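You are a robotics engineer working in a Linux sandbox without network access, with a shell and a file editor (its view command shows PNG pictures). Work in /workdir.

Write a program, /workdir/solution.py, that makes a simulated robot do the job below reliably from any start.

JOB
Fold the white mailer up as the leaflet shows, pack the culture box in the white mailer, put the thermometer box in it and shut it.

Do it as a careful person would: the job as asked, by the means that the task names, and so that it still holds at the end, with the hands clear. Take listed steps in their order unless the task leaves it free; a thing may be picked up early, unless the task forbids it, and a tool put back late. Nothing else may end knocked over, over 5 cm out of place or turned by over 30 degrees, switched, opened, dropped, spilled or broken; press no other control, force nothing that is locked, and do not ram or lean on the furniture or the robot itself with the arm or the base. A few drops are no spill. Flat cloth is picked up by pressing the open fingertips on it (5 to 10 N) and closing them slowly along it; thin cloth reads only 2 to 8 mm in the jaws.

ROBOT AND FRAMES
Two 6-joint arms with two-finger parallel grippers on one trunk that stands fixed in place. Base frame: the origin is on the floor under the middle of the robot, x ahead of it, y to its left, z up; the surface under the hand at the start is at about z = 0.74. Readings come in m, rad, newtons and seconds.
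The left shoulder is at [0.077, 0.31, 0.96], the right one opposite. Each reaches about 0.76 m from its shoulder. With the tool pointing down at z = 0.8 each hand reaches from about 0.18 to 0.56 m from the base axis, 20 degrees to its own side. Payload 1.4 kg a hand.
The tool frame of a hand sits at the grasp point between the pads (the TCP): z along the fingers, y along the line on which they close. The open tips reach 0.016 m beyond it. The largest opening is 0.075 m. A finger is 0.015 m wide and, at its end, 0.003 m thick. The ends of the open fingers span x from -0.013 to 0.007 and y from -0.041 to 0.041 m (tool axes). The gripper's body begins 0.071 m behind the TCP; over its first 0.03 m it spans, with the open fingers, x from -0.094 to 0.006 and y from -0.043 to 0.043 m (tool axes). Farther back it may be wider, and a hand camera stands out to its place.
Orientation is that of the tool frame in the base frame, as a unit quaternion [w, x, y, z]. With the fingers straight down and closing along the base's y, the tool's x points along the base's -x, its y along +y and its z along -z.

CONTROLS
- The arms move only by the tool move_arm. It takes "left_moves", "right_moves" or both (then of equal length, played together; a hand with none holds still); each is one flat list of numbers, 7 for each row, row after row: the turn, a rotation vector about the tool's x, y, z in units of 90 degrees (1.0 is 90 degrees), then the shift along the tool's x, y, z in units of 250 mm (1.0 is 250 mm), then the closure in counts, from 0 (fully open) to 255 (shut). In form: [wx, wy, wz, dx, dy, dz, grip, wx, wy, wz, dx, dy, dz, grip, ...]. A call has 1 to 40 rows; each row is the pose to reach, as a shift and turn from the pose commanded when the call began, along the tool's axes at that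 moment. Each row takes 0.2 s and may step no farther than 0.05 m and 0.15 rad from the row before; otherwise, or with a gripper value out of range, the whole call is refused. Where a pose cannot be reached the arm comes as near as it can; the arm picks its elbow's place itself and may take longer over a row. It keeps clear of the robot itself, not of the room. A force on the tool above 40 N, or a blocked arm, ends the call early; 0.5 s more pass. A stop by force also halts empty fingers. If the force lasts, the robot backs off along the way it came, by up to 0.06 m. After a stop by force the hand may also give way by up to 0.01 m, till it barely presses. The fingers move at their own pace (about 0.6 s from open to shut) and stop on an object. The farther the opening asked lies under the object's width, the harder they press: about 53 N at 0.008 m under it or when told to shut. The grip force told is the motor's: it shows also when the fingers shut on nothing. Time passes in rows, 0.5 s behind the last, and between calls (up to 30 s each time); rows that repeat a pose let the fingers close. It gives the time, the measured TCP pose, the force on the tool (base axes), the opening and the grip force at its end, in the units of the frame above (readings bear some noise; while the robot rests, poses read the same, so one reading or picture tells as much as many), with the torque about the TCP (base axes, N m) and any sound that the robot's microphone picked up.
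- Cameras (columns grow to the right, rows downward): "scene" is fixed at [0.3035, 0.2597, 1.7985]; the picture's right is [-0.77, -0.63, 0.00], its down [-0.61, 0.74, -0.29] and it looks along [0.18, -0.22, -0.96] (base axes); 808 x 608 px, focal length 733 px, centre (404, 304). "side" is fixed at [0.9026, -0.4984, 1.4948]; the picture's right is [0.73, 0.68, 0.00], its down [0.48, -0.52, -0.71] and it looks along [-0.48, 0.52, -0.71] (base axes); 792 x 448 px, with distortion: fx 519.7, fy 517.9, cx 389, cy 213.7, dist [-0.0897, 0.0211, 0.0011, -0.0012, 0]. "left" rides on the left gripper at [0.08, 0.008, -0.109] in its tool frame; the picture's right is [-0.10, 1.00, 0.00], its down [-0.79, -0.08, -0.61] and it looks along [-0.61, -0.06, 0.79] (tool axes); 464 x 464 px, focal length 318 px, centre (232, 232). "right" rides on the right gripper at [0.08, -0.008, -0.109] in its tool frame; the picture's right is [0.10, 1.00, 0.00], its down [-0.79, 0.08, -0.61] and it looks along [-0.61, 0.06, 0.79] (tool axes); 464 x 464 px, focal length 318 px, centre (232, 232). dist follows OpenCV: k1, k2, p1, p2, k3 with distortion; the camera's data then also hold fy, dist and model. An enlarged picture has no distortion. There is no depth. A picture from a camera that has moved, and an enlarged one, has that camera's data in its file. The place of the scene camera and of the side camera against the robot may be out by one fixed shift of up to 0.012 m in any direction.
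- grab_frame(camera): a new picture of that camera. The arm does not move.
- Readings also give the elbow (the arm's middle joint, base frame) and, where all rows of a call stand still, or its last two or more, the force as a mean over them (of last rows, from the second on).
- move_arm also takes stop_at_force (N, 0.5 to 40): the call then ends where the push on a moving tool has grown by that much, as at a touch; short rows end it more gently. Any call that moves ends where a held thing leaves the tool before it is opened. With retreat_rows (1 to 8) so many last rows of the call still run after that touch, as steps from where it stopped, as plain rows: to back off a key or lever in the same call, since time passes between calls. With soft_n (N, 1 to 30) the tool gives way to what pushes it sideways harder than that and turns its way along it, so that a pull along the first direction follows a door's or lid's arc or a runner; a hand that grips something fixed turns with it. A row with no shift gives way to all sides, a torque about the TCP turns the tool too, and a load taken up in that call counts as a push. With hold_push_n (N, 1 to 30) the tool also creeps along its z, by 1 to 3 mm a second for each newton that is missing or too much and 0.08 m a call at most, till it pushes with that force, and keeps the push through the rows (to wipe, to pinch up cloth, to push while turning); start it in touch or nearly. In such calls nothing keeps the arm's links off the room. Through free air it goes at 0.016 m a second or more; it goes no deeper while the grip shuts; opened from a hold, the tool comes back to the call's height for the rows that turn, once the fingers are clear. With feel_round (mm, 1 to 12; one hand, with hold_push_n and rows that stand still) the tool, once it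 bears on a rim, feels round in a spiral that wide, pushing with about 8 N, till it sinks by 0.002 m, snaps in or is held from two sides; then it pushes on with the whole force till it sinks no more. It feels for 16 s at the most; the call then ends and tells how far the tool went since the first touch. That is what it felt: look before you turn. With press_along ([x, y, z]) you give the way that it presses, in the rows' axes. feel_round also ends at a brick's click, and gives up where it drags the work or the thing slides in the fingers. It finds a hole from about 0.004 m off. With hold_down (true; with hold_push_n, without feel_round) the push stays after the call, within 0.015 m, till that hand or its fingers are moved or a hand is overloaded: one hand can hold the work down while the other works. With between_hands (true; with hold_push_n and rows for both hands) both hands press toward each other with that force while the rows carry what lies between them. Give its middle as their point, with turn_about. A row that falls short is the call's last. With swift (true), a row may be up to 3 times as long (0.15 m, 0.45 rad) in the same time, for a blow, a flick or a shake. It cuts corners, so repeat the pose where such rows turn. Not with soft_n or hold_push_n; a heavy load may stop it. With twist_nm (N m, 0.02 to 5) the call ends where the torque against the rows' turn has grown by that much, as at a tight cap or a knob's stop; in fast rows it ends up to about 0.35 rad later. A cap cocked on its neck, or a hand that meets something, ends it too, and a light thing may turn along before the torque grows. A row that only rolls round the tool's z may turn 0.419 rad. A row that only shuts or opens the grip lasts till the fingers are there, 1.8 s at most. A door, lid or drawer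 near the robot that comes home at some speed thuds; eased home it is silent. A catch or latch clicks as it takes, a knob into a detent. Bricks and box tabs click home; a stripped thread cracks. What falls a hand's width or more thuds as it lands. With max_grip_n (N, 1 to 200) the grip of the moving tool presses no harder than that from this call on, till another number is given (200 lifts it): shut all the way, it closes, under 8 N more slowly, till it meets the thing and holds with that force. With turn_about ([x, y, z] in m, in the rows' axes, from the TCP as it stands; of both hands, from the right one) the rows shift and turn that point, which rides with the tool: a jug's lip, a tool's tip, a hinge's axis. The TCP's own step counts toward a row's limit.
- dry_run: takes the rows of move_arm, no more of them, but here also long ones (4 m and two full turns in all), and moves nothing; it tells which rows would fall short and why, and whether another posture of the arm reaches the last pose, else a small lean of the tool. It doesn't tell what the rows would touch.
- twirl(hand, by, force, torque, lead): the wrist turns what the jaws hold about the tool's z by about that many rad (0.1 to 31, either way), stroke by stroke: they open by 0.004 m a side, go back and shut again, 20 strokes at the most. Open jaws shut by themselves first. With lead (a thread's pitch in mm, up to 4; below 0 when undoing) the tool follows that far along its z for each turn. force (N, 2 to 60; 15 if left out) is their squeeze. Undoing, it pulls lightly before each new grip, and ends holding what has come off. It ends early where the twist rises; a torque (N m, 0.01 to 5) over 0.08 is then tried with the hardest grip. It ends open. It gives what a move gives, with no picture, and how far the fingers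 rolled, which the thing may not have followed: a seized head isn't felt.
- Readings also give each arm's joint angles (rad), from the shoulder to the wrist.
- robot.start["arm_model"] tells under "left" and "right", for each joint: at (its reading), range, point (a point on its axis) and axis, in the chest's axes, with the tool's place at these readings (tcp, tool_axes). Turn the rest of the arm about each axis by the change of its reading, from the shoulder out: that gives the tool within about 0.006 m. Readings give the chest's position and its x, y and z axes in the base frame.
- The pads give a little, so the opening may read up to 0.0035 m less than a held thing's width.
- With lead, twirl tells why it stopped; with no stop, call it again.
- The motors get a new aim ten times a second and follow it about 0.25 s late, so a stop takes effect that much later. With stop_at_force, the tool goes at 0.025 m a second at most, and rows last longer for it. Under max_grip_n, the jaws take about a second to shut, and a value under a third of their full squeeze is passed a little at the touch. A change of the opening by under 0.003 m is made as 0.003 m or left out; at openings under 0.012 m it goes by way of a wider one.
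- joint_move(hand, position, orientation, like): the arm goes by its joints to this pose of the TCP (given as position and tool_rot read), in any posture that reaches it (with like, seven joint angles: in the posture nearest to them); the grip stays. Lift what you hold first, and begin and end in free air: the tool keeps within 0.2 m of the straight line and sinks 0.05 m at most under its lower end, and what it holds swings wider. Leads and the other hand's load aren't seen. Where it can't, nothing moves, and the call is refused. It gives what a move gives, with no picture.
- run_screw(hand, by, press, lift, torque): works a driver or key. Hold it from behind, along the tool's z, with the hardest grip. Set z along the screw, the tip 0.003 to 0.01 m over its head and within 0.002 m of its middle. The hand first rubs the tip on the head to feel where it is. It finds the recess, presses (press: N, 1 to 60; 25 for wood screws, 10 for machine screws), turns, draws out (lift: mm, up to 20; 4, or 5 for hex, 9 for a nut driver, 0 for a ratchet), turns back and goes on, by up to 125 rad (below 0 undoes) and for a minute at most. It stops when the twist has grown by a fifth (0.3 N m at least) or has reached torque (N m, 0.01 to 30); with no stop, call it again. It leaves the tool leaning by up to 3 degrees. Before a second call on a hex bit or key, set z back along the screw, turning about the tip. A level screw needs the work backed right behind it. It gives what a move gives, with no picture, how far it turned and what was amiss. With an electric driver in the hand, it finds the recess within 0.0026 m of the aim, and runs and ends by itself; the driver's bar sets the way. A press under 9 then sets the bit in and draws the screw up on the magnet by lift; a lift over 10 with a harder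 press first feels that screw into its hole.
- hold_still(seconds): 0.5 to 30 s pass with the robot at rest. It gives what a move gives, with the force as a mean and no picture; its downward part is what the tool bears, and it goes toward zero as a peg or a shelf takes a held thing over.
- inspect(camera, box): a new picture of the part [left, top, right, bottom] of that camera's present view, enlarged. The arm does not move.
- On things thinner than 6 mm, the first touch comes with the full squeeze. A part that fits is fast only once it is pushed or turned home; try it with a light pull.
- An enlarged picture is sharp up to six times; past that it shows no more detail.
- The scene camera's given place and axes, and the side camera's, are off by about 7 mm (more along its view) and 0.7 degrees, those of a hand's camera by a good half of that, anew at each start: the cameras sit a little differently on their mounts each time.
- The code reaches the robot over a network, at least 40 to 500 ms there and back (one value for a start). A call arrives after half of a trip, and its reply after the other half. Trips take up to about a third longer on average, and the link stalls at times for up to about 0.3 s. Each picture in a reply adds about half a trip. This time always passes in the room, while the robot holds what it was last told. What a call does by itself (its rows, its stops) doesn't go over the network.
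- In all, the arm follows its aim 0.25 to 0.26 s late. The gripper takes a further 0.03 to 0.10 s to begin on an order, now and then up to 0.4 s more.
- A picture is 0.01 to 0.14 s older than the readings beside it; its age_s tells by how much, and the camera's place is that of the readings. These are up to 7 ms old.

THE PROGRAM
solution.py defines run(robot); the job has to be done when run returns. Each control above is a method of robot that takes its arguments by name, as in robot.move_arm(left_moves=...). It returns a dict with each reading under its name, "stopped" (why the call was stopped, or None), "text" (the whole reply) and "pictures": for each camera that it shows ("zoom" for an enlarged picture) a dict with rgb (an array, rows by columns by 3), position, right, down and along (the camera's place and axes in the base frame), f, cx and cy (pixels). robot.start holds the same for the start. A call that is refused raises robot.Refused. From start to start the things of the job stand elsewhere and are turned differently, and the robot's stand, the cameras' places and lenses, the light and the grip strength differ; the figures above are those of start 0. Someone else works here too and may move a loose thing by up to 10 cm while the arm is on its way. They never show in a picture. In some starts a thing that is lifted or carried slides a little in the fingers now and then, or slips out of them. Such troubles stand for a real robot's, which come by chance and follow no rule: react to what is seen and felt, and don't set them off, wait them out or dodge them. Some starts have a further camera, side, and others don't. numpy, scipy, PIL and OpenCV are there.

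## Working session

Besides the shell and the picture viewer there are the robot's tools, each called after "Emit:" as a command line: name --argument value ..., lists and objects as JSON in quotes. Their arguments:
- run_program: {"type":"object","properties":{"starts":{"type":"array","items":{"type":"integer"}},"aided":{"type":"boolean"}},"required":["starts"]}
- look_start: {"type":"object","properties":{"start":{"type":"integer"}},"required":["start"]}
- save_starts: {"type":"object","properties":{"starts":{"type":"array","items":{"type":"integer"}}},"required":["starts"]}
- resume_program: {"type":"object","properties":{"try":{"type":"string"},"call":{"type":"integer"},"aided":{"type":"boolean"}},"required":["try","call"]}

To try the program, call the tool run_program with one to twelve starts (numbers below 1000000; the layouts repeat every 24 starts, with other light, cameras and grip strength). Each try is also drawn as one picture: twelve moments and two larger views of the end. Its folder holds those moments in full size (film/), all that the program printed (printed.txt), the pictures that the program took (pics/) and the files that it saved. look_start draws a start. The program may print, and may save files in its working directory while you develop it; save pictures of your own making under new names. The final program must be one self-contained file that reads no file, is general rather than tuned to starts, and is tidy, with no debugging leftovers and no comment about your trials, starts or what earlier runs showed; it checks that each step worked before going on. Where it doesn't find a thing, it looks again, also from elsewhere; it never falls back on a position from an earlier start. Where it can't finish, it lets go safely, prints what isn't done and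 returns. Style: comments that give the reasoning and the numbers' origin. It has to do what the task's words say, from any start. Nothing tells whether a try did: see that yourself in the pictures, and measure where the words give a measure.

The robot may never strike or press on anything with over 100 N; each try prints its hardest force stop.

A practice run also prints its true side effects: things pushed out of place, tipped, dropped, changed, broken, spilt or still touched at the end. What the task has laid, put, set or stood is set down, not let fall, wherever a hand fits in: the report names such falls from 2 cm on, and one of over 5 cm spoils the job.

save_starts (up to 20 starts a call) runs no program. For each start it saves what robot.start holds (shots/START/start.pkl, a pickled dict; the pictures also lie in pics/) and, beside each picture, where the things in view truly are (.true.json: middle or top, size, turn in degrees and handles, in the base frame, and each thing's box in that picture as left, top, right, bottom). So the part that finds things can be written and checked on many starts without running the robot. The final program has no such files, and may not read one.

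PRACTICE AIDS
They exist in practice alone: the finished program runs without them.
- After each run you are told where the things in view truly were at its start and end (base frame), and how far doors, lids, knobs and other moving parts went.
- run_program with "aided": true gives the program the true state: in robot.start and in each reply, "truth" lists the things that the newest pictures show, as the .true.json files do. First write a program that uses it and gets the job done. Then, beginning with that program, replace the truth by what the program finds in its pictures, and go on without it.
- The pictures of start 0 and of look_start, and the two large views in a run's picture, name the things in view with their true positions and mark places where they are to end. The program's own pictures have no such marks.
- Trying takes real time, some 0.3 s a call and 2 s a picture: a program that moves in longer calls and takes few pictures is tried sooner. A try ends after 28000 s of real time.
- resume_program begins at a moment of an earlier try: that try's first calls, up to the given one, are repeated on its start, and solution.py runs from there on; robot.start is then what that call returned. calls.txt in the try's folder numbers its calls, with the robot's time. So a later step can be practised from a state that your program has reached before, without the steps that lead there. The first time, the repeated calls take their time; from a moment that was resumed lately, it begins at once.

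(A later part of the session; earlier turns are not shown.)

Emit:
run_program --starts '[258,260,261,262,263]' --aided true

```text
start 258: the program ran to its end; ended at 1297 s after 713 calls; force stops 0; side effects: none; picture: runs/105_start258/film.png
truly, at the start (base frame, m): white mailer middle [0.406, -0.139, 0.741], turned -142.0 degrees; culture box middle [0.399, 0.202, 0.749], turned -17.0 degrees; white mailer inside top [0.408, -0.142, 0.743], turned -142.0 degrees; thermometer box middle [0.358, -0.547, 0.749], turned 55.0 degrees; white mailer front wall middle [0.349, -0.066, 0.741], turned to 0.0 degrees (shut 90.0, open 0.0); white mailer right wall top middle [0.272, -0.244, 0.741], turned to 0.0 degrees (shut 90.0, open 0.0); white mailer right inner wall middle [0.245, -0.265, 0.741], turned to 0.0 degrees (shut 90.0, open 0.0); white mailer right outer wall middle [0.3, -0.222, 0.741], turned to 0.0 degrees (shut 90.0, open 0.0); white mailer right front ear middle [0.249, -0.145, 0.741], turned to -0.0 degrees (shut 90.0, open 0.0); white mailer right back ear middle [0.362, -0.29, 0.741], turned to 0.0 degrees (shut 90.0, open 0.0); white mailer left front ear middle [0.45, 0.012, 0.741], turned to -0.0 degrees (shut 90.0, open 0.0); white mailer right lid wing middle [0.429, -0.356, 0.741], turned to 0.0 degrees (shut 90.0, open 0.0); white mailer back wall middle [0.463, -0.212, 0.741], turned to -0.0 degrees (shut 90.0, open 0.0); white mailer left outer wall middle [0.512, -0.056, 0.741], turned to 0.0 degrees (shut 90.0, open 0.0); white mailer left wall top middle [0.54, -0.034, 0.741], turned to 0.0 degrees (shut 90.0, open 0.0); white mailer lid middle [0.52, -0.284, 0.741], turned to -0.0 degrees (shut 90.0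, open 0.0)
truly, at the end (base frame, m): white mailer middle [0.386, -0.002, 0.741], turned -90.0 degrees; culture box middle [0.412, 0.033, 0.752], turned -90.0 degrees; white mailer inside top [0.39, -0.002, 0.743], turned -90.0 degrees; thermometer box middle [0.37, -0.009, 0.752], turned 91.0 degrees
truly, parts that move: white mailer front wall turns from 90 (shut) to 0 (open) degrees: 0 at the start, 0 to 161.4 on the way, 89.3 at the end; white mailer right wall top turns from 90 (shut) to 0 (open) degrees: 0 at the start, 0 to 92.3 on the way, 79.4 at the end; white mailer right inner wall turns from 90 (shut) to 0 (open) degrees: 0 at the start, 0 to 111.5 on the way, 99.9 at the end; white mailer right outer wall turns from 90 (shut) to 0 (open) degrees: 0 at the start, -0.1 to 90.4 on the way, 89.7 at the end; white mailer right front ear turns from 90 (shut) to 0 (open) degrees: -0 at the start, -78.9 to 164.4 on the way, 89.6 at the end; white mailer right back ear turns from 90 (shut) to 0 (open) degrees: 0 at the start, -40.7 to 164.4 on the way, 89.6 at the end; white mailer left front ear turns from 90 (shut) to 0 (open) degrees: -0 at the start, -78.9 to 167.7 on the way, 89.5 at the end; white mailer right lid wing turns from 90 (shut) to 0 (open) degrees: 0 at the start, -12.3 to 172 on the way, 92.8 at the end
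62 M[-205.9 -271.9]
  box 4 cultu left 280 1.00 at 0.399,0.418,-0 M[-337.3 -447.8]
  push l k60 195/3 -> 0.347,-0.206,-119.1 err 25,17,-7.6
  push r k41 130/3 -> 0.355,-0.146,-98.8 err 3,-11,3.4
  push r k33 160/2 -> 0.366,-0.039,-79.2 err -22,-8,3.8
  push l k68 62/2 -> 0.386,-0.023,-88.8 err 2,-1,0.0
  push r k25 22/1 -> 0.386,-0.003,-89.8 err 1,-2,0.6
look 5 c133 | 0.99 moved -0,0,0.0 
checkpoint laid call 133 t 264.1
look 6 c146 | 0.99 moved -0,2,0.1 front=17
look 7 c177 | 0.98 moved 1,1,0.1 front=91 feR=-42 feL=-41
look 8 c190 | 0.98 moved 1,1,-0.2 wR=20
look 9 c213 | 0.97 moved -0,0,0.1 back=33
look 10 c242 | 0.96 moved -0,-0,-0.0 back=89 beR=-20 wR=18 beL=-22
checkpoint walls call 242 t 474.5
look 11 c296 | 0.97 moved 0,-0,0.3 back=77 feR=73 beR=89 wR=22
look 12 c350 | 0.94 moved 0,1,-0.2 back=74 feL=93 beL=89
checkpoint ears call 350 t 660.1
look 13 c363 | 0.95 moved 3,0,0.2 iR=15 feR=89
pressed r [98.1 -9.9 65.9] miss [ 0.6 -1.9 -1.1] F [-0.7 -0.6 17.1] w 0.0 44.8
pressed r [100.5 -14.7  60.1] miss [ 3.  -6.7 -6.9] F [ 1.3 -1.6 27.4] w 0.0 44.6
look 14 c421 | 0.87 moved -0,-0,0.3 back=87 oR=51 tR=39(47!) iR=68(65!) wR=1
call 449 TEXT ['heard: click, click']
look 15 c459 | 0.87 moved -0,-0,0.3 wR=-3
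look 16 c472 | 0.88 moved -3,0,-0.2 iL=13
call 500 TEXT ['heard: click, click']
look 17 c511 | 0.84 moved -0,0,-0.1 
checkpoint sides call 511 t 950.7
  box 18 cultu left 296 1.00 at 0.397,0.418,180 M[-421.5   14.3]
look 21 c525 | 0.77 moved -1,-0,-0.1 
look 22 c530 | 0.73 moved -1,-0,-0.0 
look 23 c542 | 0.83 moved 1,1,-0.1 
  box 24 cultu right 296 1.00 at 0.417,0.036,91 M[-37.9  27. ]
checkpoint cult call 546 t 1007.6
  box 25 therm right 376 1.00 at 0.356,-0.550,55 M[546.8 -43.6]
look 28 c561 | 0.80 moved 1,0,0.1 
look 29 c566 | 0.79 moved -1,-0,-0.1 
look 30 c576 | 0.80 moved 2,-3,-1.0 
  box 31 therm left 368 1.00 at 0.373,-0.016,91 M[ 11.1 -14.9]
checkpoint therm call 580 t 1064.6
look 32 c584 | 0.80 moved -0,-0,-0.0 
  box 33 cultu right 288 0.97 at 0.416,0.035,89 M[-39.2  28.4]
  box 34 therm left 376 1.00 at 0.373,-0.015,91 M[ 10.8 -14.2]
tuck 119 r [ -9.7  27.7 165.6] miss [-1.7  4.8 -3.1] F [-0.2 -0.5  6. ] w 0.0 44.7
look 35 c618 | 0.75 moved 0,-2,-0.7 
look 36 c649 | 0.76 moved -1,-1,0.9 lid=-3 wR=92
look 37 c681 | 0.74 moved 1,0,-0.5 wL=92
checkpoint flaps call 681 t 1235.5
pressed r [  3.3 -41.   64.2] miss [ 8.3  0.6 -0. ] F [ 3.5 -2.2 20.1] w 74.7 0.0
look 38 c712 | 0.86 moved 0,-1,-0.0 lid=91 tuck=89
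checkpoint shut call 713 t 1297.1

start 260: the program ran to its end; ended at 1305 s after 690 calls; force stops 0; side effects: none; picture: runs/105_start260/film.png
truly, at the start (base frame, m): white mailer middle [0.481, 0.062, 0.741], turned 1.0 degrees; culture box middle [0.312, 0.394, 0.749], turned 41.0 degrees; white mailer inside top [0.481, 0.066, 0.743], turned 1.0 degrees; thermometer box middle [0.354, -0.412, 0.749], turned 160.0 degrees; white mailer left back ear middle [0.352, 0.151, 0.741], turned to 0.0 degrees (shut 90.0, open 0.0); white mailer left lid wing middle [0.362, 0.245, 0.741], turned to 0.0 degrees (shut 90.0, open 0.0); white mailer back wall middle [0.479, 0.155, 0.741], turned to -0.0 degrees (shut 90.0, open 0.0); white mailer lid middle [0.477, 0.246, 0.741], turned to -0.0 degrees (shut 90.0, open 0.0); white mailer left outer wall middle [0.346, 0.059, 0.741], turned to 0.0 degrees (shut 90.0, open 0.0); white mailer left wall top middle [0.311, 0.059, 0.741], turned to 0.0 degrees (shut 90.0, open 0.0); white mailer left inner wall middle [0.277, 0.058, 0.741], turned to 0.0 degrees (shut 90.0, open 0.0); white mailer tuck flap middle [0.476, 0.334, 0.741], turned to -0.0 degrees (shut 90.0, open 0.0); white mailer left front ear middle [0.355, -0.032, 0.741], turned to -0.0 degrees (shut 90.0, open 0.0); white mailer right lid wing middle [0.593, 0.25, 0.741], turned to 0.0 degrees (shut 90.0, open 0.0); white mailer right back ear middle [0.607, 0.156, 0.741], turned to 0.0 degrees (shut 90.0, open 0.0); white mailer front wall middle [0.483, -0.031, 0.741], turned to 0.0 degrees (shut 90.0, open 0.0)
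truly, at the end (base frame, m): white mailer middle [0.399, -0.016, 0.741], turned -91.0 degrees; culture box middle [0.425, 0.018, 0.752], turned -91.0 degrees; thermometer box middle [0.382, -0.024, 0.752], turned -89.0 degrees
truly, parts that move: white mailer left back ear turns from 90 (shut) to 0 (open) degrees: 0 at the start, -40.3 to 165 on the way, 89.6 at the end; white mailer left lid wing turns from 90 (shut) to 0 (open) degrees: 0 at the start, 0 to 172 on the way, 91.8 at the end; white mailer back wall turns from 90 (shut) to 0 (open) degrees: -0 at the start, -0 to 152.1 on the way, 90.9 at the end; white mailer lid turns from 90 (shut) to 0 (open) degrees: -0 at the start, -2.9 to 91.3 on the way, 91.3 at the end; white mailer left outer wall turns from 90 (shut) to 0 (open) degrees: 0 at the start, -0.1 to 90.4 on the way, 89.6 at the end; white mailer left wall top turns from 90 (shut) to 0 (open) degrees: 0 at the start, -1 to 98.3 on the way, 80 at the end; white mailer left inner wall turns from 90 (shut) to 0 (open) degrees: 0 at the start, 0 to 110.4 on the way, 99.2 at the end; white mailer tuck flap turns from 90 (shut) to 0 (open) degrees: -0 at the start, -0 to 126.2 on the way, 88.3 at the end
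at 0.296,0.397,42 M[-163.5  334.7]
  box 2 therm right 368 1.00 at 0.348,-0.408,161 M[-134.5 -471.9]
  box 3 cultu left 304 1.00 at 0.297,0.398,42 M[-162.5  335.8]
  box 4 cultu left 304 1.00 at 0.318,0.457,151 M[-139.7  393.7]
  push l k43 195/4 -> 0.374,-0.056,-18.1 err 6,13,0.6
  push l k92 195/3 -> 0.430,-0.091,-45.6 err -4,-21,3.7
  push l k65 105/3 -> 0.454,-0.053,-62.0 err 9,-8,0.3
  push r k27 160/2 -> 0.389,-0.029,-89.7 err 4,-7,-1.7
  push r k35 32/1 -> 0.384,-0.003,-89.9 err 1,-6,0.6
look 5 c141 | 0.98 moved -0,-0,-0.0 
checkpoint laid call 141 t 291.4
look 6 c154 | 0.98 moved -0,1,0.1 front=17
look 7 c188 | 0.99 moved 1,5,2.2 front=88 feR=-39 feL=-38
look 8 c203 | 0.99 moved 1,1,-0.3 wR=19
look 9 c226 | 0.97 moved -0,-0,-0.2 back=33
look 10 c255 | 0.97 moved 1,0,-0.3 back=89 beR=-20 beL=-22
checkpoint walls call 255 t 514.8
look 11 c309 | 0.96 moved 0,-0,0.1 front=88 back=77 feR=72 beR=91
look 12 c364 | 0.94 moved 0,-0,-0.0 back=74 feL=91 beL=91
checkpoint ears call 364 t 708.1
look 13 c377 | 0.94 moved 2,-0,0.1 iR=10 feR=86
call 421 TEXT ['heard: click, click']
pressed r [ 98.6 -12.9  65.4] miss [ 1.1 -4.9 -1.6] F [-0.4 -1.  16.6] w 0.0 35.4
look 14 c430 | 0.90 moved -0,0,0.1 back=88 wR=-3
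look 15 c444 | 0.91 moved -2,-0,-0.0 iL=10
call 476 TEXT ['heard: click, click']
look 16 c487 | 0.85 moved 2,-0,-0.1 back=91
checkpoint sides call 487 t 943.6
  box 17 cultu left 304 1.00 at 0.318,0.458,151 M[-467.6  -58. ]
look 20 c501 | 0.78 moved -0,0,-0.1 
look 21 c506 | 0.77 moved 0,-0,0.1 
look 22 c518 | 0.85 moved 0,1,-0.1 
  box 23 cultu right 296 1.00 at 0.416,0.030,92 M[-36.8  25.6]
checkpoint cult call 522 t 1003.8
  box 24 therm right 316 1.00 at 0.348,-0.409,161 M[399.9 -54.7]
look 27 c538 | 0.82 moved 0,-0,0.1 
look 28 c543 | 0.80 moved 0,-0,0.0 
look 29 c554 | 0.82 moved 1,-4,-1.4 
  box 30 therm left 368 1.00 at 0.371,-0.020,92 M[ 10.2 -15.9]
checkpoint therm call 558 t 1064.2
look 31 c562 | 0.83 moved -0,-0,-0.1 
  box 32 cultu right 296 0.97 at 0.414,0.029,90 M[-37.9  27.9]
  box 33 therm left 376 1.00 at 0.371,-0.020,92 M[ 10.7 -16. ]
tuck 118 r [ -7.5  23.9 164. ] miss [ 0.5  0.9 -4.6] F [-1.1 -1.5  6.4] w 0.0 38.7
look 34 c594 | 0.79 moved 1,-0,-0.9 
look 35 c625 | 0.80 moved -0,-1,0.4 lid=-4 wR=92
look 36 c658 | 0.81 moved 1,-1,-0.2 wL=91
checkpoint flaps call 658 t 1241.3
pressed r [  3.5 -45.6  62.7] miss [ 8.5 -4.  -1.5] F [ 2.5 -2.1 17.3] w 74.8 0.0
look 37 c689 | 0.88 moved 1,-0,0.1 lid=91 tuck=90
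checkpoint shut call 690 t 1304.4

start 261: the program ran to its end; ended at 1479 s after 711 calls; force stops 1, the hardest at 40 N; side effects: none; picture: runs/105_start261/film.png
truly, at the start (base frame, m): white mailer middle [0.403, 0.062, 0.741], turned -66.0 degrees; culture box middle [0.306, 0.362, 0.749], turned 92.0 degrees; white mailer inside top [0.407, 0.064, 0.743], turned -66.0 degrees; thermometer box middle [0.288, -0.207, 0.749], turned -53.0 degrees; white mailer left inner wall middle [0.321, 0.249, 0.741], turned to 0.0 degrees (shut 90.0, open 0.0); white mailer left wall top middle [0.334, 0.218, 0.741], turned to 0.0 degrees (shut 90.0, open 0.0); white mailer left outer wall middle [0.348, 0.186, 0.741], turned to 0.0 degrees (shut 90.0, open 0.0); white mailer left front ear middle [0.268, 0.142, 0.741], turned to -0.0 degrees (shut 90.0, open 0.0); white mailer left back ear middle [0.435, 0.216, 0.741], turned to 0.0 degrees (shut 90.0, open 0.0); white mailer front wall middle [0.318, 0.025, 0.741], turned to 0.0 degrees (shut 90.0, open 0.0); white mailer right front ear middle [0.371, -0.091, 0.741], turned to -0.0 degrees (shut 90.0, open 0.0); white mailer left lid wing middle [0.526, 0.243, 0.741], turned to 0.0 degrees (shut 90.0, open 0.0); white mailer right outer wall middle [0.458, -0.061, 0.741], turned to 0.0 degrees (shut 90.0, open 0.0); white mailer back wall middle [0.488, 0.1, 0.741], turned to -0.0 degrees (shut 90.0, open 0.0); white mailer right wall top middle [0.472, -0.093, 0.741], turned to 0.0 degrees (shut 90.0, open 0.0); white mailer right inner wall middle [0.486, -0.124, 0.741], turned to 0.0 degrees (shut 90.0, open 0.0)
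truly, at the end (base frame, m): white mailer middle [0.381, -0.004, 0.741], turned -92.0 degrees; culture box middle [0.409, 0.028, 0.752], turned 88.0 degrees; thermometer box middle [0.364, -0.014, 0.752], turned 88.0 degrees
truly, parts that move: white mailer left inner wall turns from 90 (shut) to 0 (open) degrees: 0 at the start, 0 to 109.6 on the way, 98.8 at the end; white mailer left wall top turns from 90 (shut) to 0 (open) degrees: 0 at the start, -0.3 to 98 on the way, 80.4 at the end; white mailer left outer wall turns from 90 (shut) to 0 (open) degrees: 0 at the start, -0.1 to 90.5 on the way, 89.6 at the end; white mailer left front ear turns from 90 (shut) to 0 (open) degrees: -0 at the start, -77.3 to 163.7 on the way, 89.5 at the end; white mailer left back ear turns from 90 (shut) to 0 (open) degrees: 0 at the start, -35 to 169.7 on the way, 89.6 at the end; white mailer front wall turns from 90 (shut) to 0 (open) degrees: 0 at the start, 0 to 160.9 on the way, 89.4 at the end; white mailer right front ear turns from 90 (shut) to 0 (open) degrees: -0 at the start, -77.3 to 167.7 on the way, 89.6 at the end; white mailer left lid wing turns from 90 (shut) to 0 (open) degrees: 0 at the start, -0.2 to 172 on the way, 93.3 at the end
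41,-92.4 err -7,8,0.7
  push l k85 105/2 -> 0.356,0.045,-98.7 err -12,2,-1.9
  push l k70 62/1 -> 0.356,-0.005,-91.7 err 5,-3,-0.8
look 7 c137 | 0.99 moved 0,0,0.0 
checkpoint laid call 137 t 311.7
look 8 c150 | 0.99 moved 0,1,0.2 front=11
call 156 STOPPED row 6 (right hand): the force on the tool passed its limit at 40 N (the readings are from after the stop)
While raising the front wall: stopped in row 6 (right hand): the force on the tool passed its limit at 40 N (the readings are from after the stop); the commanded pose is now the measured one
look 9 c168 | 0.99 moved -1,0,-0.0 
look 10 c181 | 0.99 moved 0,2,0.2 front=25
look 11 c214 | 0.98 moved 2,3,0.8 front=90 feR=-40 feL=-40
look 12 c227 | 0.98 moved -0,-0,0.3 wR=15
look 13 c250 | 0.96 moved 0,0,0.2 back=34 wR=20
look 14 c278 | 0.95 moved 1,0,-0.1 front=85 back=90 lid=2 beR=-20 wR=16 beL=-23
checkpoint walls call 278 t 615.0
look 15 c290 | 0.97 moved -2,-3,-0.1 front=90 back=87
look 16 c344 | 0.96 moved 1,1,0.2 back=77 feR=78 beR=90
look 17 c398 | 0.94 moved -0,-1,-0.2 back=72 feL=91 beL=94
checkpoint ears call 398 t 850.0
look 18 c411 | 0.94 moved 3,0,0.1 iR=13 feR=89
call 447 TEXT ['heard: click, click']
look 19 c458 | 0.87 moved -0,1,0.4 back=91 wR=-2
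look 20 c471 | 0.88 moved -3,0,-0.1 iL=12
call 500 TEXT ['heard: click, click']
look 21 c511 | 0.84 moved 0,0,-0.4 
checkpoint sides call 511 t 1083.7
  box 22 cultu left 300 1.00 at 0.316,0.497,152 M[-495.7  -72.5]
look 25 c526 | 0.78 moved -0,-0,-0.1 
look 26 c531 | 0.77 moved 1,-0,0.4 
look 27 c541 | 0.84 moved -0,1,-0.4 
  box 28 cultu right 296 1.00 at 0.416,0.037,90 M[-36.5  28.1]
checkpoint cult call 545 t 1149.9
  box 29 therm right 324 1.00 at 0.382,-0.400,1 M[401.   -4.5]
look 32 c559 | 0.79 moved 0,-0,0.1 
look 33 c564 | 0.80 moved -0,0,0.1 
look 34 c574 | 0.82 moved 1,-2,-0.6 
  box 35 therm left 368 1.00 at 0.369,-0.013,89 M[ 13.  -17.1]
checkpoint therm call 578 t 1212.4
look 36 c582 | 0.82 moved -0,-0,-0.2 
  box 37 cultu right 304 1.00 at 0.417,0.038,89 M[-38.3  30.6]
  box 38 therm left 368 1.00 at 0.369,-0.012,89 M[ 12.6 -17. ]
tuck 112 r [ -3.8  24.4 168.8] miss [ 4.2  2.  -1.1] F [ 0.2 -0.8  5.5] w 0.0 39.2
look 39 c614 | 0.80 moved 5,-2,-1.3 
look 40 c647 | 0.79 moved 0,1,0.4 lid=-3 wR=94
look 41 c679 | 0.77 moved 1,-1,-0.5 wL=93
checkpoint flaps call 679 t 1408.9
pressed r [  3.8 -42.3  62.4] miss [ 8.8 -0.7 -1.8] F [ 1.9 -0.2 18.5] w 74.8 0.1
look 42 c710 | 0.84 moved 0,1,-0.1 lid=88 tuck=91
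checkpoint shut call 711 t 1478.8

start 262: the program ran to its end; ended at 1186 s after 666 calls; force stops 0; side effects: none; picture: runs/105_start262/film.png
truly, at the start (base frame, m): white mailer middle [0.394, -0.002, 0.741], turned -117.0 degrees; culture box middle [0.4, 0.35, 0.749], turned 159.0 degrees; white mailer inside top [0.398, -0.004, 0.743], turned -117.0 degrees; thermometer box middle [0.444, -0.373, 0.749], turned -31.0 degrees; white mailer right wall top middle [0.318, -0.154, 0.741], turned to 0.0 degrees (shut 90.0, open 0.0); white mailer right inner wall middle [0.303, -0.184, 0.741], turned to 0.0 degrees (shut 90.0, open 0.0); white mailer right outer wall middle [0.334, -0.123, 0.741], turned to 0.0 degrees (shut 90.0, open 0.0); white mailer right back ear middle [0.419, -0.157, 0.741], turned to 0.0 degrees (shut 90.0, open 0.0); white mailer right front ear middle [0.255, -0.075, 0.741], turned to -0.0 degrees (shut 90.0, open 0.0); white mailer right lid wing middle [0.508, -0.188, 0.741], turned to 0.0 degrees (shut 90.0, open 0.0); white mailer back wall middle [0.478, -0.044, 0.741], turned to -0.0 degrees (shut 90.0, open 0.0); white mailer left front ear middle [0.369, 0.153, 0.741], turned to -0.0 degrees (shut 90.0, open 0.0); white mailer front wall middle [0.311, 0.04, 0.741], turned to 0.0 degrees (shut 90.0, open 0.0); white mailer lid middle [0.559, -0.085, 0.741], turned to -0.0 degrees (shut 90.0, open 0.0); white mailer left outer wall middle [0.455, 0.119, 0.741], turned to 0.0 degrees (shut 90.0, open 0.0); white mailer left wall top middle [0.471, 0.15, 0.741], turned to 0.0 degrees (shut 90.0, open 0.0)
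truly, at the end (base frame, m): white mailer middle [0.379, -0.008, 0.741], turned -93.0 degrees; culture box middle [0.407, 0.023, 0.752], turned 87.0 degrees; white mailer inside top [0.383, -0.009, 0.743], turned -93.0 degrees; thermometer box middle [0.361, -0.016, 0.752], turned 88.0 degrees
truly, parts that move: white mailer right wall top turns from 90 (shut) to 0 (open) degrees: 0 at the start, -0.2 to 98.2 on the way, 80.3 at the end; white mailer right inner wall turns from 90 (shut) to 0 (open) degrees: 0 at the start, 0 to 107.2 on the way, 98.9 at the end; white mailer right outer wall turns from 90 (shut) to 0 (open) degrees: 0 at the start, 0 to 90.4 on the way, 89.6 at the end; white mailer right back ear turns from 90 (shut) to 0 (open) degrees: 0 at the start, -41.3 to 160.3 on the way, 89.6 at the end; white mailer right front ear turns from 90 (shut) to 0 (open) degrees: -0 at the start, -78.3 to 165.5 on the way, 89.6 at the end; white mailer right lid wing turns from 90 (shut) to 0 (open) degrees: 0 at the start, -12 to 172 on the way, 92.8 at the end; white mailer back wall turns from 90 (shut) to 0 (open) degrees: -0 at the start, -0 to 152.4 on the way, 90.7 at the end; white mailer left front ear turns from 90 (shut) to 0 (open) degrees: -0 at the start, -78.3 to 164.8 on the way, 89.5 at the end

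  box 1 cultu left 296 1.00 at 0.405,0.347,159 M[-316.1 -151.2]
  box 2 therm right 372 1.00 at 0.453,-0.373,150 M[307.2 212.6]
  box 3 cultu left 296 1.00 at 0.404,0.348,159 M[-316.4 -151.7]
  box 4 cultu left 296 1.00 at 0.396,0.420,-180 M[-377.8 -191. ]
  box 5 therm right 292 1.00 at 0.450,-0.374,150 M[309.7 210.8]
  box 6 therm right 376 1.00 at 0.460,-0.398,29 M[325.8 230.3]
  push l k81 105/2 -> 0.354,-0.008,-96.5 err 3,-7,2.4
  push r k12 82/2 -> 0.385,-0.027,-83.6 err -0,2,-0.2
  push r k10 45/1 -> 0.386,0.001,-90.3 err 3,-2,0.2
look 7 c123 | 1.00 moved 0,0,0.0 
checkpoint laid call 123 t 241.4
look 8 c136 | 0.99 moved -0,2,0.2 front=18
look 9 c169 | 0.99 moved 1,1,0.2 front=89 feR=-40 feL=-40
look 10 c184 | 1.00 moved 1,0,-0.2 wR=19
look 11 c207 | 0.98 moved 0,0,0.0 back=32
look 12 c235 | 0.97 moved 1,0,-0.1 front=85 back=89 beR=-20 wR=18 beL=-22
checkpoint walls call 235 t 453.4
look 13 c289 | 0.97 moved 0,0,0.1 front=89 back=76 feR=72 beR=88 wR=21
look 14 c343 | 0.96 moved 0,-0,-0.2 back=71 feL=90 beL=90
checkpoint ears call 343 t 636.7
look 15 c356 | 0.96 moved 3,-0,0.2 iR=13 feR=87
call 392 TEXT ['heard: click, click']
look 16 c403 | 0.92 moved 0,1,0.6 back=88 wR=-2
look 17 c416 | 0.93 moved -4,0,-0.1 iL=14
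call 445 TEXT ['heard: click, click']
look 18 c456 | 0.88 moved 0,0,-0.2 
checkpoint sides call 456 t 834.6
  box 19 cultu left 304 1.00 at 0.394,0.419,0 M[-421.7   -2.2]
look 22 c470 | 0.81 moved 0,-0,0.0 
look 23 c475 | 0.76 moved 0,0,-0.1 
look 24 c487 | 0.87 moved 0,1,-0.1 
  box 25 cultu right 304 1.00 at 0.425,0.032,90 M[-35.4  26.7]
checkpoint cult call 491 t 889.7
look 26 c503 | 0.86 moved 2,4,-0.6 
  box 27 therm right 312 1.00 at 0.459,-0.398,29 M[394.3  73.9]
look 30 c517 | 0.85 moved -0,-0,-0.1 
look 31 c522 | 0.86 moved 0,-0,0.0 
look 32 c532 | 0.84 moved 2,-7,-2.1 
  box 33 therm left 368 1.00 at 0.366,-0.014,89 M[ 10.7 -15.2]
checkpoint therm call 536 t 960.5
look 34 c540 | 0.84 moved -0,-0,-0.1 
  box 35 cultu right 296 1.00 at 0.414,0.032,87 M[-37.2  30. ]
  box 36 therm left 368 1.00 at 0.366,-0.014,89 M[ 10.3 -15.6]
tuck 111 r [ -4.7  21.7 168.5] miss [ 3.3  0.4 -4.7] F [ 0.3 -0.3  6.2] w 0.0 41.8
look 37 c571 | 0.77 moved 4,-1,-0.6 
look 38 c602 | 0.79 moved -0,1,0.7 lid=-4 wR=93
look 39 c634 | 0.78 moved 1,-0,-0.4 wL=92
checkpoint flaps call 634 t 1126.5
pressed r [  3.7 -44.9  62.2] miss [ 8.7 -3.3 -2. ] F [ 1.6 -2.5 21.5] w 74.4 0.0
look 40 c665 | 0.88 moved 1,0,-0.0 lid=89 tuck=90
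checkpoint shut call 666 t 1186.3

start 263: the program ran to its end; ended at 1130 s after 630 calls; force stops 0; side effects: none; picture: runs/105_start263/film.png
truly, at the start (base frame, m): white mailer middle [0.371, -0.031, 0.741], turned -113.0 degrees; culture box middle [0.493, 0.303, 0.749], turned -91.0 degrees; white mailer inside top [0.375, -0.032, 0.743], turned -113.0 degrees; thermometer box middle [0.483, -0.3, 0.749], turned 144.0 degrees; white mailer right inner wall middle [0.293, -0.219, 0.741], turned to 0.0 degrees (shut 90.0, open 0.0); white mailer right wall top middle [0.306, -0.187, 0.741], turned to 0.0 degrees (shut 90.0, open 0.0); white mailer left front ear middle [0.335, 0.122, 0.741], turned to -0.0 degrees (shut 90.0, open 0.0); white mailer left inner wall middle [0.449, 0.158, 0.741], turned to 0.0 degrees (shut 90.0, open 0.0); white mailer right outer wall middle [0.319, -0.155, 0.741], turned to 0.0 degrees (shut 90.0, open 0.0); white mailer right back ear middle [0.407, -0.183, 0.741], turned to 0.0 degrees (shut 90.0, open 0.0); white mailer left wall top middle [0.436, 0.126, 0.741], turned to 0.0 degrees (shut 90.0, open 0.0); white mailer right lid wing middle [0.498, -0.208, 0.741], turned to 0.0 degrees (shut 90.0, open 0.0); white mailer right front ear middle [0.237, -0.113, 0.741], turned to -0.0 degrees (shut 90.0, open 0.0)
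truly, at the end (base frame, m): white mailer middle [0.404, -0.004, 0.741], turned -85.0 degrees; culture box middle [0.526, 0.343, 0.749], turned 180.0 degrees; white mailer inside top [0.408, -0.004, 0.743], turned -85.0 degrees; thermometer box middle [0.486, -0.395, 0.749], turned -152.0 degrees; white mailer right wall top middle [0.417, -0.146, 0.794], turned to 42.5 degrees (shut 90.0, open 0.0); white mailer left lid wing middle [0.46, 0.117, 0.865], turned to 0.0 degrees (shut 90.0, open 0.0); white mailer right inner wall middle [0.414, -0.116, 0.807], turned to 67.5 degrees (shut 90.0, open 0.0); white mailer right lid wing middle [0.482, -0.113, 0.865], turned to -2.6 degrees (shut 90.0, open 0.0); white mailer left inner wall middle [0.386, 0.199, 0.742], turned to 0.2 degrees (shut 90.0, open 0.0); white mailer left wall top middle [0.389, 0.165, 0.742], turned to -0.2 degrees (shut 90.0, open 0.0); white mailer right outer wall middle [0.415, -0.126, 0.766], turned to 51.4 degrees (shut 90.0, open 0.0); white mailer left front ear middle [0.359, 0.092, 0.774], turned to 91.6 degrees (shut 90.0, open 0.0); white mailer right front ear middle [0.377, -0.107, 0.774], turned to 89.5 degrees (shut 90.0, open 0.0); white mailer left outer wall middle [0.392, 0.131, 0.742], turned to 0.3 degrees (shut 90.0, open 0.0); white mailer left back ear middle [0.43, 0.099, 0.773], turned to 89.4 degrees (shut 90.0, open 0.0); white mailer right back ear middle [0.448, -0.101, 0.773], turned to 87.8 degrees (shut 90.0, open 0.0)
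truly, parts that move: white mailer right inner wall turns from 90 (shut) to 0 (open) degrees: 0 at the start, 0 to 112.9 on the way, 67.5 at the end; white mailer right wall top turns from 90 (shut) to 0 (open) degrees: 0 at the start, -0.4 to 78.5 on the way, 42.5 at the end; white mailer left front ear turns from 90 (shut) to 0 (open) degrees: -0 at the start, -75.5 to 167.7 on the way, 91.6 at the end; white mailer left inner wall turns from 90 (shut) to 0 (open) degrees: 0 at the start, 0 to 0.3 on the way, 0.2 at the end; white mailer right outer wall turns from 90 (shut) to 0 (open) degrees: 0 at the start, 0 to 90.4 on the way, 51.4 at the end; white mailer right back ear turns from 90 (shut) to 0 (open) degrees: 0 at the start, -42.5 to 162.2 on the way, 87.8 at the end; white mailer left wall top turns from 90 (shut) to 0 (open) degrees: 0 at the start, -0.3 to 0.4 on the way, -0.2 at the end; white mailer right lid wing turns from 90 (shut) to 0 (open) degrees: 0 at the start, -12.5 to 45.2 on the way, -2.6 at the end
  -12.8]
  box 2 therm right 372 1.00 at 0.476,-0.302,145 M[203.4 208.2]
  box 3 cultu left 304 1.00 at 0.486,0.301,89 M[-356.9  -12.9]
  box 4 cultu left 304 1.00 at 0.516,0.340,-180 M[-404.5    0.3]
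  box 5 therm right 292 1.00 at 0.474,-0.303,144 M[205.7 207.4]
  box 6 therm right 360 1.00 at 0.480,-0.397,28 M[290.3 248.6]
  push l k62 82/2 -> 0.357,-0.092,-100.5 err 2,3,0.4
  push r k33 130/2 -> 0.369,-0.006,-84.4 err -19,-6,3.4
  push l k64 32/1 -> 0.385,-0.002,-90.0 err 2,-2,-0.7
look 7 c121 | 0.99 moved -0,0,-0.0 
checkpoint laid call 121 t 232.5
look 8 c134 | 0.99 moved 1,1,0.3 front=12
look 9 c169 | 0.97 moved 1,5,2.1 front=85 feR=-36 feL=-36
look 10 c182 | 0.97 moved 0,0,-0.1 wR=17
look 11 c205 | 0.96 moved 0,0,0.1 back=32
look 12 c234 | 0.94 moved 0,-0,-0.1 front=82 back=89 beR=-21 beL=-23
checkpoint walls call 234 t 434.9
look 13 c290 | 0.95 moved 0,2,0.4 front=85 back=77 feR=72 beR=87
look 14 c344 | 0.93 moved 0,-0,-0.1 back=73 feL=92 beL=89
checkpoint ears call 344 t 610.9
look 15 c357 | 0.93 moved 3,0,0.2 iR=13 feR=86
pressed r [97.7 -9.3 64.4] miss [ 0.2 -1.3 -2.6] F [ 0.2  0.1 13.7] w 0.0 39.8
pressed r [100.  -15.   56.2] miss [  2.5  -7.  -10.8] F [ 0.2 -0.1 25.8] w 0.0 39.5
look 16 c412 | 0.84 moved 0,0,0.5 back=88 oR=50 tR=42 iR=63 wR=-2
pressed r [ 97.8 -10.1  63.9] miss [ 0.3 -2.1 -3.1] F [ 0.1  0.1 12.8] w 0.0 44.1
pressed r [100.4 -15.9  56.3] miss [  2.9  -7.9 -10.7] F [-0.4  0.8 24.9] w 0.0 44.0
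look 17 c454 | 0.83 moved -1,-0,0.4 iR=67
pressed r [97.7 -9.9 63.7] miss [ 0.2 -1.9 -3.3] F [ 0.3  0.2 13.1] w 0.0 43.7
pressed r [ 99.5 -14.5  56.9] miss [  2.   -6.5 -10.1] F [-1.   1.1 25.8] w 0.0 43.7
look 18 c499 | 0.86 moved 1,-1,0.3 
pressed r [ 97.4 -11.   63.5] miss [-0.1 -3.  -3.5] F [-0.2 -0.8 13.1] w 0.0 44.9
pressed r [100.1 -17.1  55.6] miss [  2.6  -9.1 -11.4] F [-0.3  0.  25.8] w 0.0 45.1
look 19 c540 | 0.85 moved -0,0,0.5 tR=39(42!) feR=86(89!)
pressed r [ 97.3 -10.4  63.8] miss [-0.2 -2.4 -3.2] F [ 0.4 -0.3 12.8] w 0.0 41.6
pressed r [ 99.  -16.3  56.5] miss [  1.5  -8.3 -10.5] F [-0.   1.2 25.6] w 0.0 41.0
look 20 c583 | 0.87 moved -0,0,0.4 tR=36(42!) iR=71(68!)
pressed r [ 96.3 -11.1  63.6] miss [-1.2 -3.1 -3.4] F [ 1.3 -0.4 13.2] w 0.0 45.5
pressed r [ 97.8 -16.6  56.4] miss [  0.3  -8.6 -10.6] F [ 0.7  1.1 27. ] w 0.0 45.0
look 21 c626 | 0.86 moved -0,0,0.5 tR=37(42!) iR=71(68!)
STOPPED in folding the side walls : folding a side wall did not come right in 6 tries ['fold_sides:109', 'fold:87', 'step:57', 'need:139']
```

```bash
cd /workdir; awk '$1>=344 && $1<=455' runs/105_start263/trace.txt | cut -c1-150
```

```text
345 crack229 r[166,-12,71] m[-1,-7,-2] p[0,0,0] F[-1,3,-1] w75/0 | 
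346 crack230 r[168,-6,12] m[1,-1,-1] p[0,0,0] F[1,1,0] w75/0 | 
347 crack231 r[170,-5,4] m[3,0,1] p[0,0,-8] F[-2,-2,15] w75/0 | 
348 crack235 r[172,-5,3] m[5,-0,0] p[0,0,-8] F[1,-4,12] w64/0 | Y=-5
349 crack236 r[176,-11,-4] m[9,-6,-7] p[0,0,-22] F[2,-2,27] w59/12 | 
350 crack239 r[176,-10,-2] m[9,-5,-5] p[0,0,-22] F[2,-1,26] w59/11 | iR=7
351 crack240 r[172,-5,1] m[5,0,-2] p[0,0,-22] F[1,1,24] w58/7 | iR=38 feR=84
352 crack245 r[170,-3,83] m[3,2,0] p[0,0,0] F[-2,3,0] w75/0 | iR=14 feR=87
353 crack247 r[244,-42,167] m[4,3,-3] p[0,0,0] F[-1,-2,-1] w75/0 | 
358 hold_front25 l[-89,-64,87] m[-0,0,2] p[0,0,0] F[-0,1,2] w36/0 | 
359 hold_front26 l[-50,-63,22] m[-2,0,-0] p[0,0,0] F[-2,-1,2] w36/0 | 
360 hold_front27 l[-49,-62,23] m[-1,-0,1] p[0,0,0] F[-1,-2,0] w2/59 | front=90
361 hold_front31 l[-52,-66,18] m[-4,-5,-4] p[0,0,-20] F[-2,-1,22] w2/59 | 
362 right_back153 r[158,90,176] m[-0,2,1] p[0,0,0] F[-1,-4,-0] w50/0 | 
363 right_back154 r[101,93,125] m[-1,-1,-1] p[0,0,0] F[0,-0,0] w50/0 | 
364 right_back155 r[102,70,129] m[1,1,-1] p[0,0,0] F[-3,-4,-0] w2/60 | back=87 wR=-12
365 right_back156 r[102,67,129] m[-0,-0,-1] p[0,0,0] F[1,4,-1] w2/59 | back=89 lid=-1 wR=-2
366 right_back157 r[103,67,128] m[1,0,-2] p[0,0,0] F[0,3,-0] w50/0 | 
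367 draw_back187 r[160,76,172] m[3,5,-1] p[0,0,0] F[-1,-3,-1] w50/0 | 
368 leave193 r[240,-46,169] m[0,-1,-1] p[0,0,0] F[1,2,-0] w75/0 | 
369 fold_side190 r[255,-22,64] m[0,-7,-3] p[0,0,0] F[0,-0,0] w0/38 | 
370 fold_side191 r[227,-16,5] m[1,-1,-1] p[0,0,0] F[2,2,-2] w0/38 | 
371 fold_side206 r[221,-15,14] m[3,2,-1] p[-0,-0,0] F[2,2,-2] w0/38 | oR=3 tR=2 iR=18
372 fold_side206 r[213,-14,33] m[1,3,1] p[-1,0,0] F[3,2,-1] w0/39 | oR=7 tR=6 iR=24
373 fold_side206 r[203,-16,47] m[1,2,-0] p[-1,-0,-0] F[3,3,-2] w0/39 | oR=10 tR=9 iR=29
374 fold_side206 r[191,-19,58] m[1,-1,-3] p[-2,-0,-0] F[4,3,-2] w0/39 | oR=19
375 fold_side206 r[176,-21,73] m[-0,-3,-1] p[-1,-0,0] F[3,2,-1] w0/38 | oR=31
376 fold_side206 r[160,-19,83] m[-2,-1,0] p[-2,-0,-0] F[3,2,-1] w0/39 | oR=45 iR=27
377 fold_side206 r[142,-18,87] m[-1,-0,-1] p[-1,-0,-0] F[1,3,-1] w0/38 | oR=59 tR=7 iR=23
378 fold_side206 r[119,-20,88] m[-3,-2,-0] p[-1,-0,0] F[2,4,-1] w0/38 | oR=76 tR=5 iR=21 feR=89
379 fold_side206 r[101,-22,83] m[-3,-4,-0] p[-1,-0,0] F[1,-0,2] w0/38 | oR=90 beR=90
380 fold_side206 r[92,-22,83] m[-3,-4,2] p[-4,-0,-2] F[5,-2,4] w20/0 | tR=14 iR=32
381 fold_side206 r[85,-21,81] m[-6,-3,2] p[-4,0,-4] F[3,1,4] w34/1 | tR=29 iR=34
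382 fold_side206 r[80,-21,79] m[-8,-3,3] p[-3,0,-5] F[0,-1,6] w48/1 | tR=37
383 fold_side206 r[88,-21,68] m[2,-3,-4] p[-1,0,-7] F[0,1,2] w48/1 | oR=80 tR=72
384 fold_side206 r[90,-21,65] m[5,-3,-3] p[-0,0,-7] F[1,-0,7] w48/1 | oR=78 tR=78 beR=88
385 fold_side206 r[90,-21,64] m[5,-3,1] p[0,1,-9] F[5,-5,16] w48/1 | iR=36 feR=91
386 fold_side206 r[79,-15,61] m[1,3,6] p[1,1,-4] F[2,-2,12] w51/0 | tR=70 iR=47 feR=92
387 fold_side206 r[57,-10,47] m[-7,8,6] p[0,1,-3] F[-0,-3,5] w57/1 | oR=81 tR=53 iR=71
388 fold_side206 r[58,-9,46] m[-6,9,6] p[2,-0,-2] F[-1,-1,6] w57/1 | 
389 fold_side206 r[59,-10,45] m[-6,8,5] p[3,-1,-2] F[-2,-1,3] w57/2 | 
390 fold_side206 r[59,-9,45] m[-5,9,5] p[3,-1,-1] F[-1,-0,4] w57/2 | feR=91
391 fold_side210 r[76,-9,19] m[0,7,4] p[0,0,0] F[3,-1,3] w27/0 | oR=89 tR=78 iR=83 feR=90
392 latch_side224 r[100,-8,19] m[0,8,7] p[0,0,3] F[-1,2,0] w8/55 | oR=90 tR=70 iR=110
393 latch_side232 r[100,-9,18] m[0,7,6] p[0,0,0] F[-1,2,-0] w9/15 | 
394 latch_side238 r[101,-14,13] m[1,2,1] p[0,0,-17] F[-0,1,16] w9/15 | 
395 latch_side238 r[102,-15,12] m[2,1,-0] p[0,0,-21] F[-1,3,16] w9/16 | tR=71 iR=109
396 latch_side238 r[102,-16,10] m[2,0,-2] p[0,0,-25] F[-1,2,18] w9/16 | 
397 latch_side240 r[100,-9,15] m[-0,7,3] p[0,0,-4] F[0,-1,8] w9/15 | tR=72 iR=108
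398 latch_side244 r[97,-11,16] m[-3,5,4] p[0,0,0] F[0,0,-0] w30/0 | tR=66 iR=99
399 latch_side245 r[97,-12,92] m[-3,4,2] p[0,0,0] F[-1,-1,-1] w30/0 | oR=51 tR=42 iR=64
400 press_top256 r[101,-9,92] m[-0,3,1] p[0,0,0] F[1,-2,-0] w0/39 | 
401 press_top257 r[99,-10,72] m[1,-1,-1] p[0,0,0] F[0,0,1] w0/40 | tR=45 iR=68
402 press_top260 r[98,-9,64] m[0,-1,-3] p[0,0,-10] F[0,0,14] w0/40 | oR=50 tR=48 iR=73
403 press_top260 r[100,-15,56] m[3,-7,-11] p[0,0,-24] F[0,-0,26] w0/40 | tR=46 iR=74 beR=90
404 press_top262 r[101,-11,98] m[-0,2,1] p[0,0,0] F[-1,0,-1] w0/39 | tR=42 iR=64 beR=88
405 fold_side213 r[243,-44,168] m[3,1,-2] p[0,0,0] F[-1,-2,-0] w75/0 | 
406 leave_front36 l[-51,-63,20] m[-3,0,-2] p[0,0,0] F[0,3,-1] w24/0 | front=86
407 draw_back187 l[-86,-61,86] m[3,2,1] p[0,0,0] F[1,0,-1] w24/0 | 
408 leave193 l[-241,-45,170] m[-1,0,-0] p[0,0,0] F[2,-3,-0] w74/0 | 
413 hold_front25 l[-90,-66,87] m[-1,-2,2] p[0,0,0] F[1,1,2] w36/0 | 
414 hold_front26 l[-49,-62,22] m[-1,2,-0] p[0,0,0] F[-1,-2,1] w36/0 | 
415 hold_front27 l[-49,-61,23] m[-1,1,1] p[0,0,0] F[-3,-2,1] w2/59 | front=90 back=87
416 hold_front31 l[-52,-66,18] m[-4,-5,-4] p[0,0,-20] F[-0,-2,22] w2/59 | 
417 right_back153 r[160,73,176] m[-1,0,0] p[0,0,0] F[0,-4,-0] w50/0 | 
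418 right_back154 r[101,65,127] m[-0,-4,-3] p[0,0,0] F[0,0,1] w50/0 | 
419 right_back155 r[101,70,129] m[-1,1,-1] p[0,0,0] F[-3,-5,-1] w2/59 | lid=1 wR=-12
420 right_back156 r[101,67,129] m[-1,-0,-1] p[0,0,0] F[1,6,-0] w2/59 | wR=-3
421 right_back157 r[103,67,127] m[1,0,-3] p[0,0,0] F[0,4,-1] w50/0 | 
422 draw_back187 r[160,75,170] m[3,4,-3] p[0,0,0] F[0,-4,-1] w50/0 | 
423 leave193 r[239,-44,170] m[-1,1,0] p[0,0,0] F[2,2,0] w75/0 | 
424 fold_side203 r[195,-30,42] m[1,-1,-2] p[0,0,0] F[1,-0,2] w70/0 | 
425 fold_side204 r[104,-19,49] m[-2,-1,-1] p[-2,-0,0] F[3,2,-2] w40/1 | oR=90 beR=90
426 fold_side206 r[87,-21,60] m[2,-3,-6] p[-0,-0,-4] F[-0,3,1] w30/1 | oR=84 tR=55 iR=76
427 fold_side206 r[86,-21,61] m[1,-3,-2] p[1,-0,-4] F[-1,0,2] w37/2 | oR=81 tR=52 iR=74
428 fold_side206 r[79,-19,58] m[-1,-1,1] p[1,0,-3] F[-1,1,3] w44/1 | tR=46 iR=80
429 fold_side206 r[65,-15,50] m[-4,3,4] p[1,0,-2] F[0,-2,4] w52/1 | tR=42 iR=85
430 fold_side206 r[66,-15,49] m[-4,3,3] p[2,0,-2] F[-0,-3,4] w52/2 | iR=86
431 fold_side206 r[64,-14,43] m[-1,4,3] p[2,-0,-1] F[-1,-3,3] w56/1 | oR=84 iR=92
432 fold_side206 r[65,-15,40] m[1,3,-1] p[2,-0,-1] F[0,-2,2] w56/1 | iR=94
433 fold_side210 r[74,-12,17] m[-2,4,2] p[0,0,0] F[2,-1,2] w30/1 | oR=88 tR=63 iR=97
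434 latch_side224 r[100,-11,17] m[-0,5,5] p[0,0,3] F[-0,2,0] w8/53 | oR=90 tR=68 iR=112
435 latch_side232 r[100,-11,17] m[-0,5,5] p[0,0,0] F[-1,2,2] w9/14 | 
436 latch_side238 r[101,-15,12] m[1,1,0] p[0,0,-17] F[-2,2,15] w9/14 | 
437 latch_side238 r[102,-19,10] m[2,-3,-2] p[0,0,-21] F[-2,1,16] w9/15 | 
438 latch_side238 r[102,-19,8] m[2,-3,-4] p[0,0,-25] F[-3,2,19] w9/16 | tR=70 iR=110
439 latch_side240 r[100,-12,15] m[-0,4,3] p[0,0,-4] F[-0,-0,4] w9/15 | 
440 latch_side244 r[97,-13,15] m[-3,3,3] p[0,0,0] F[-1,-1,-0] w30/0 | tR=66 iR=100
441 latch_side245 r[94,-12,93] m[-6,4,3] p[0,0,0] F[-1,-0,-1] w30/0 | oR=52 tR=42 iR=66 beR=88
442 press_top256 r[102,-11,91] m[1,1,-1] p[0,0,0] F[2,-3,1] w0/45 | 
443 press_top257 r[99,-9,73] m[1,0,-0] p[0,0,0] F[0,1,1] w0/45 | iR=69
444 press_top260 r[98,-10,64] m[0,-2,-3] p[0,0,-10] F[0,0,13] w0/44 | tR=46 iR=74
445 press_top260 r[100,-16,56] m[3,-8,-11] p[0,0,-24] F[-0,1,25] w0/44 | beR=90
446 press_top262 r[101,-11,96] m[-1,2,-1] p[0,0,0] F[-1,-0,-2] w0/45 | tR=42 iR=66 beR=88
447 fold_side213 r[244,-42,168] m[4,3,-2] p[0,0,0] F[-2,-2,0] w75/0 | 
448 leave_front36 l[-51,-64,20] m[-3,-0,-2] p[0,0,0] F[2,2,-2] w24/0 | front=86
449 draw_back187 l[-89,-60,86] m[0,3,1] p[0,0,0] F[-0,-1,-1] w24/0 | 
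450 leave193 l[-241,-45,170] m[-1,-0,0] p[0,0,0] F[1,-3,1] w75/0 | 
455 hold_front25 l[-89,-67,86] m[-0,-3,1] p[0,0,0] F[-0,-1,1] w36/0 | 
```

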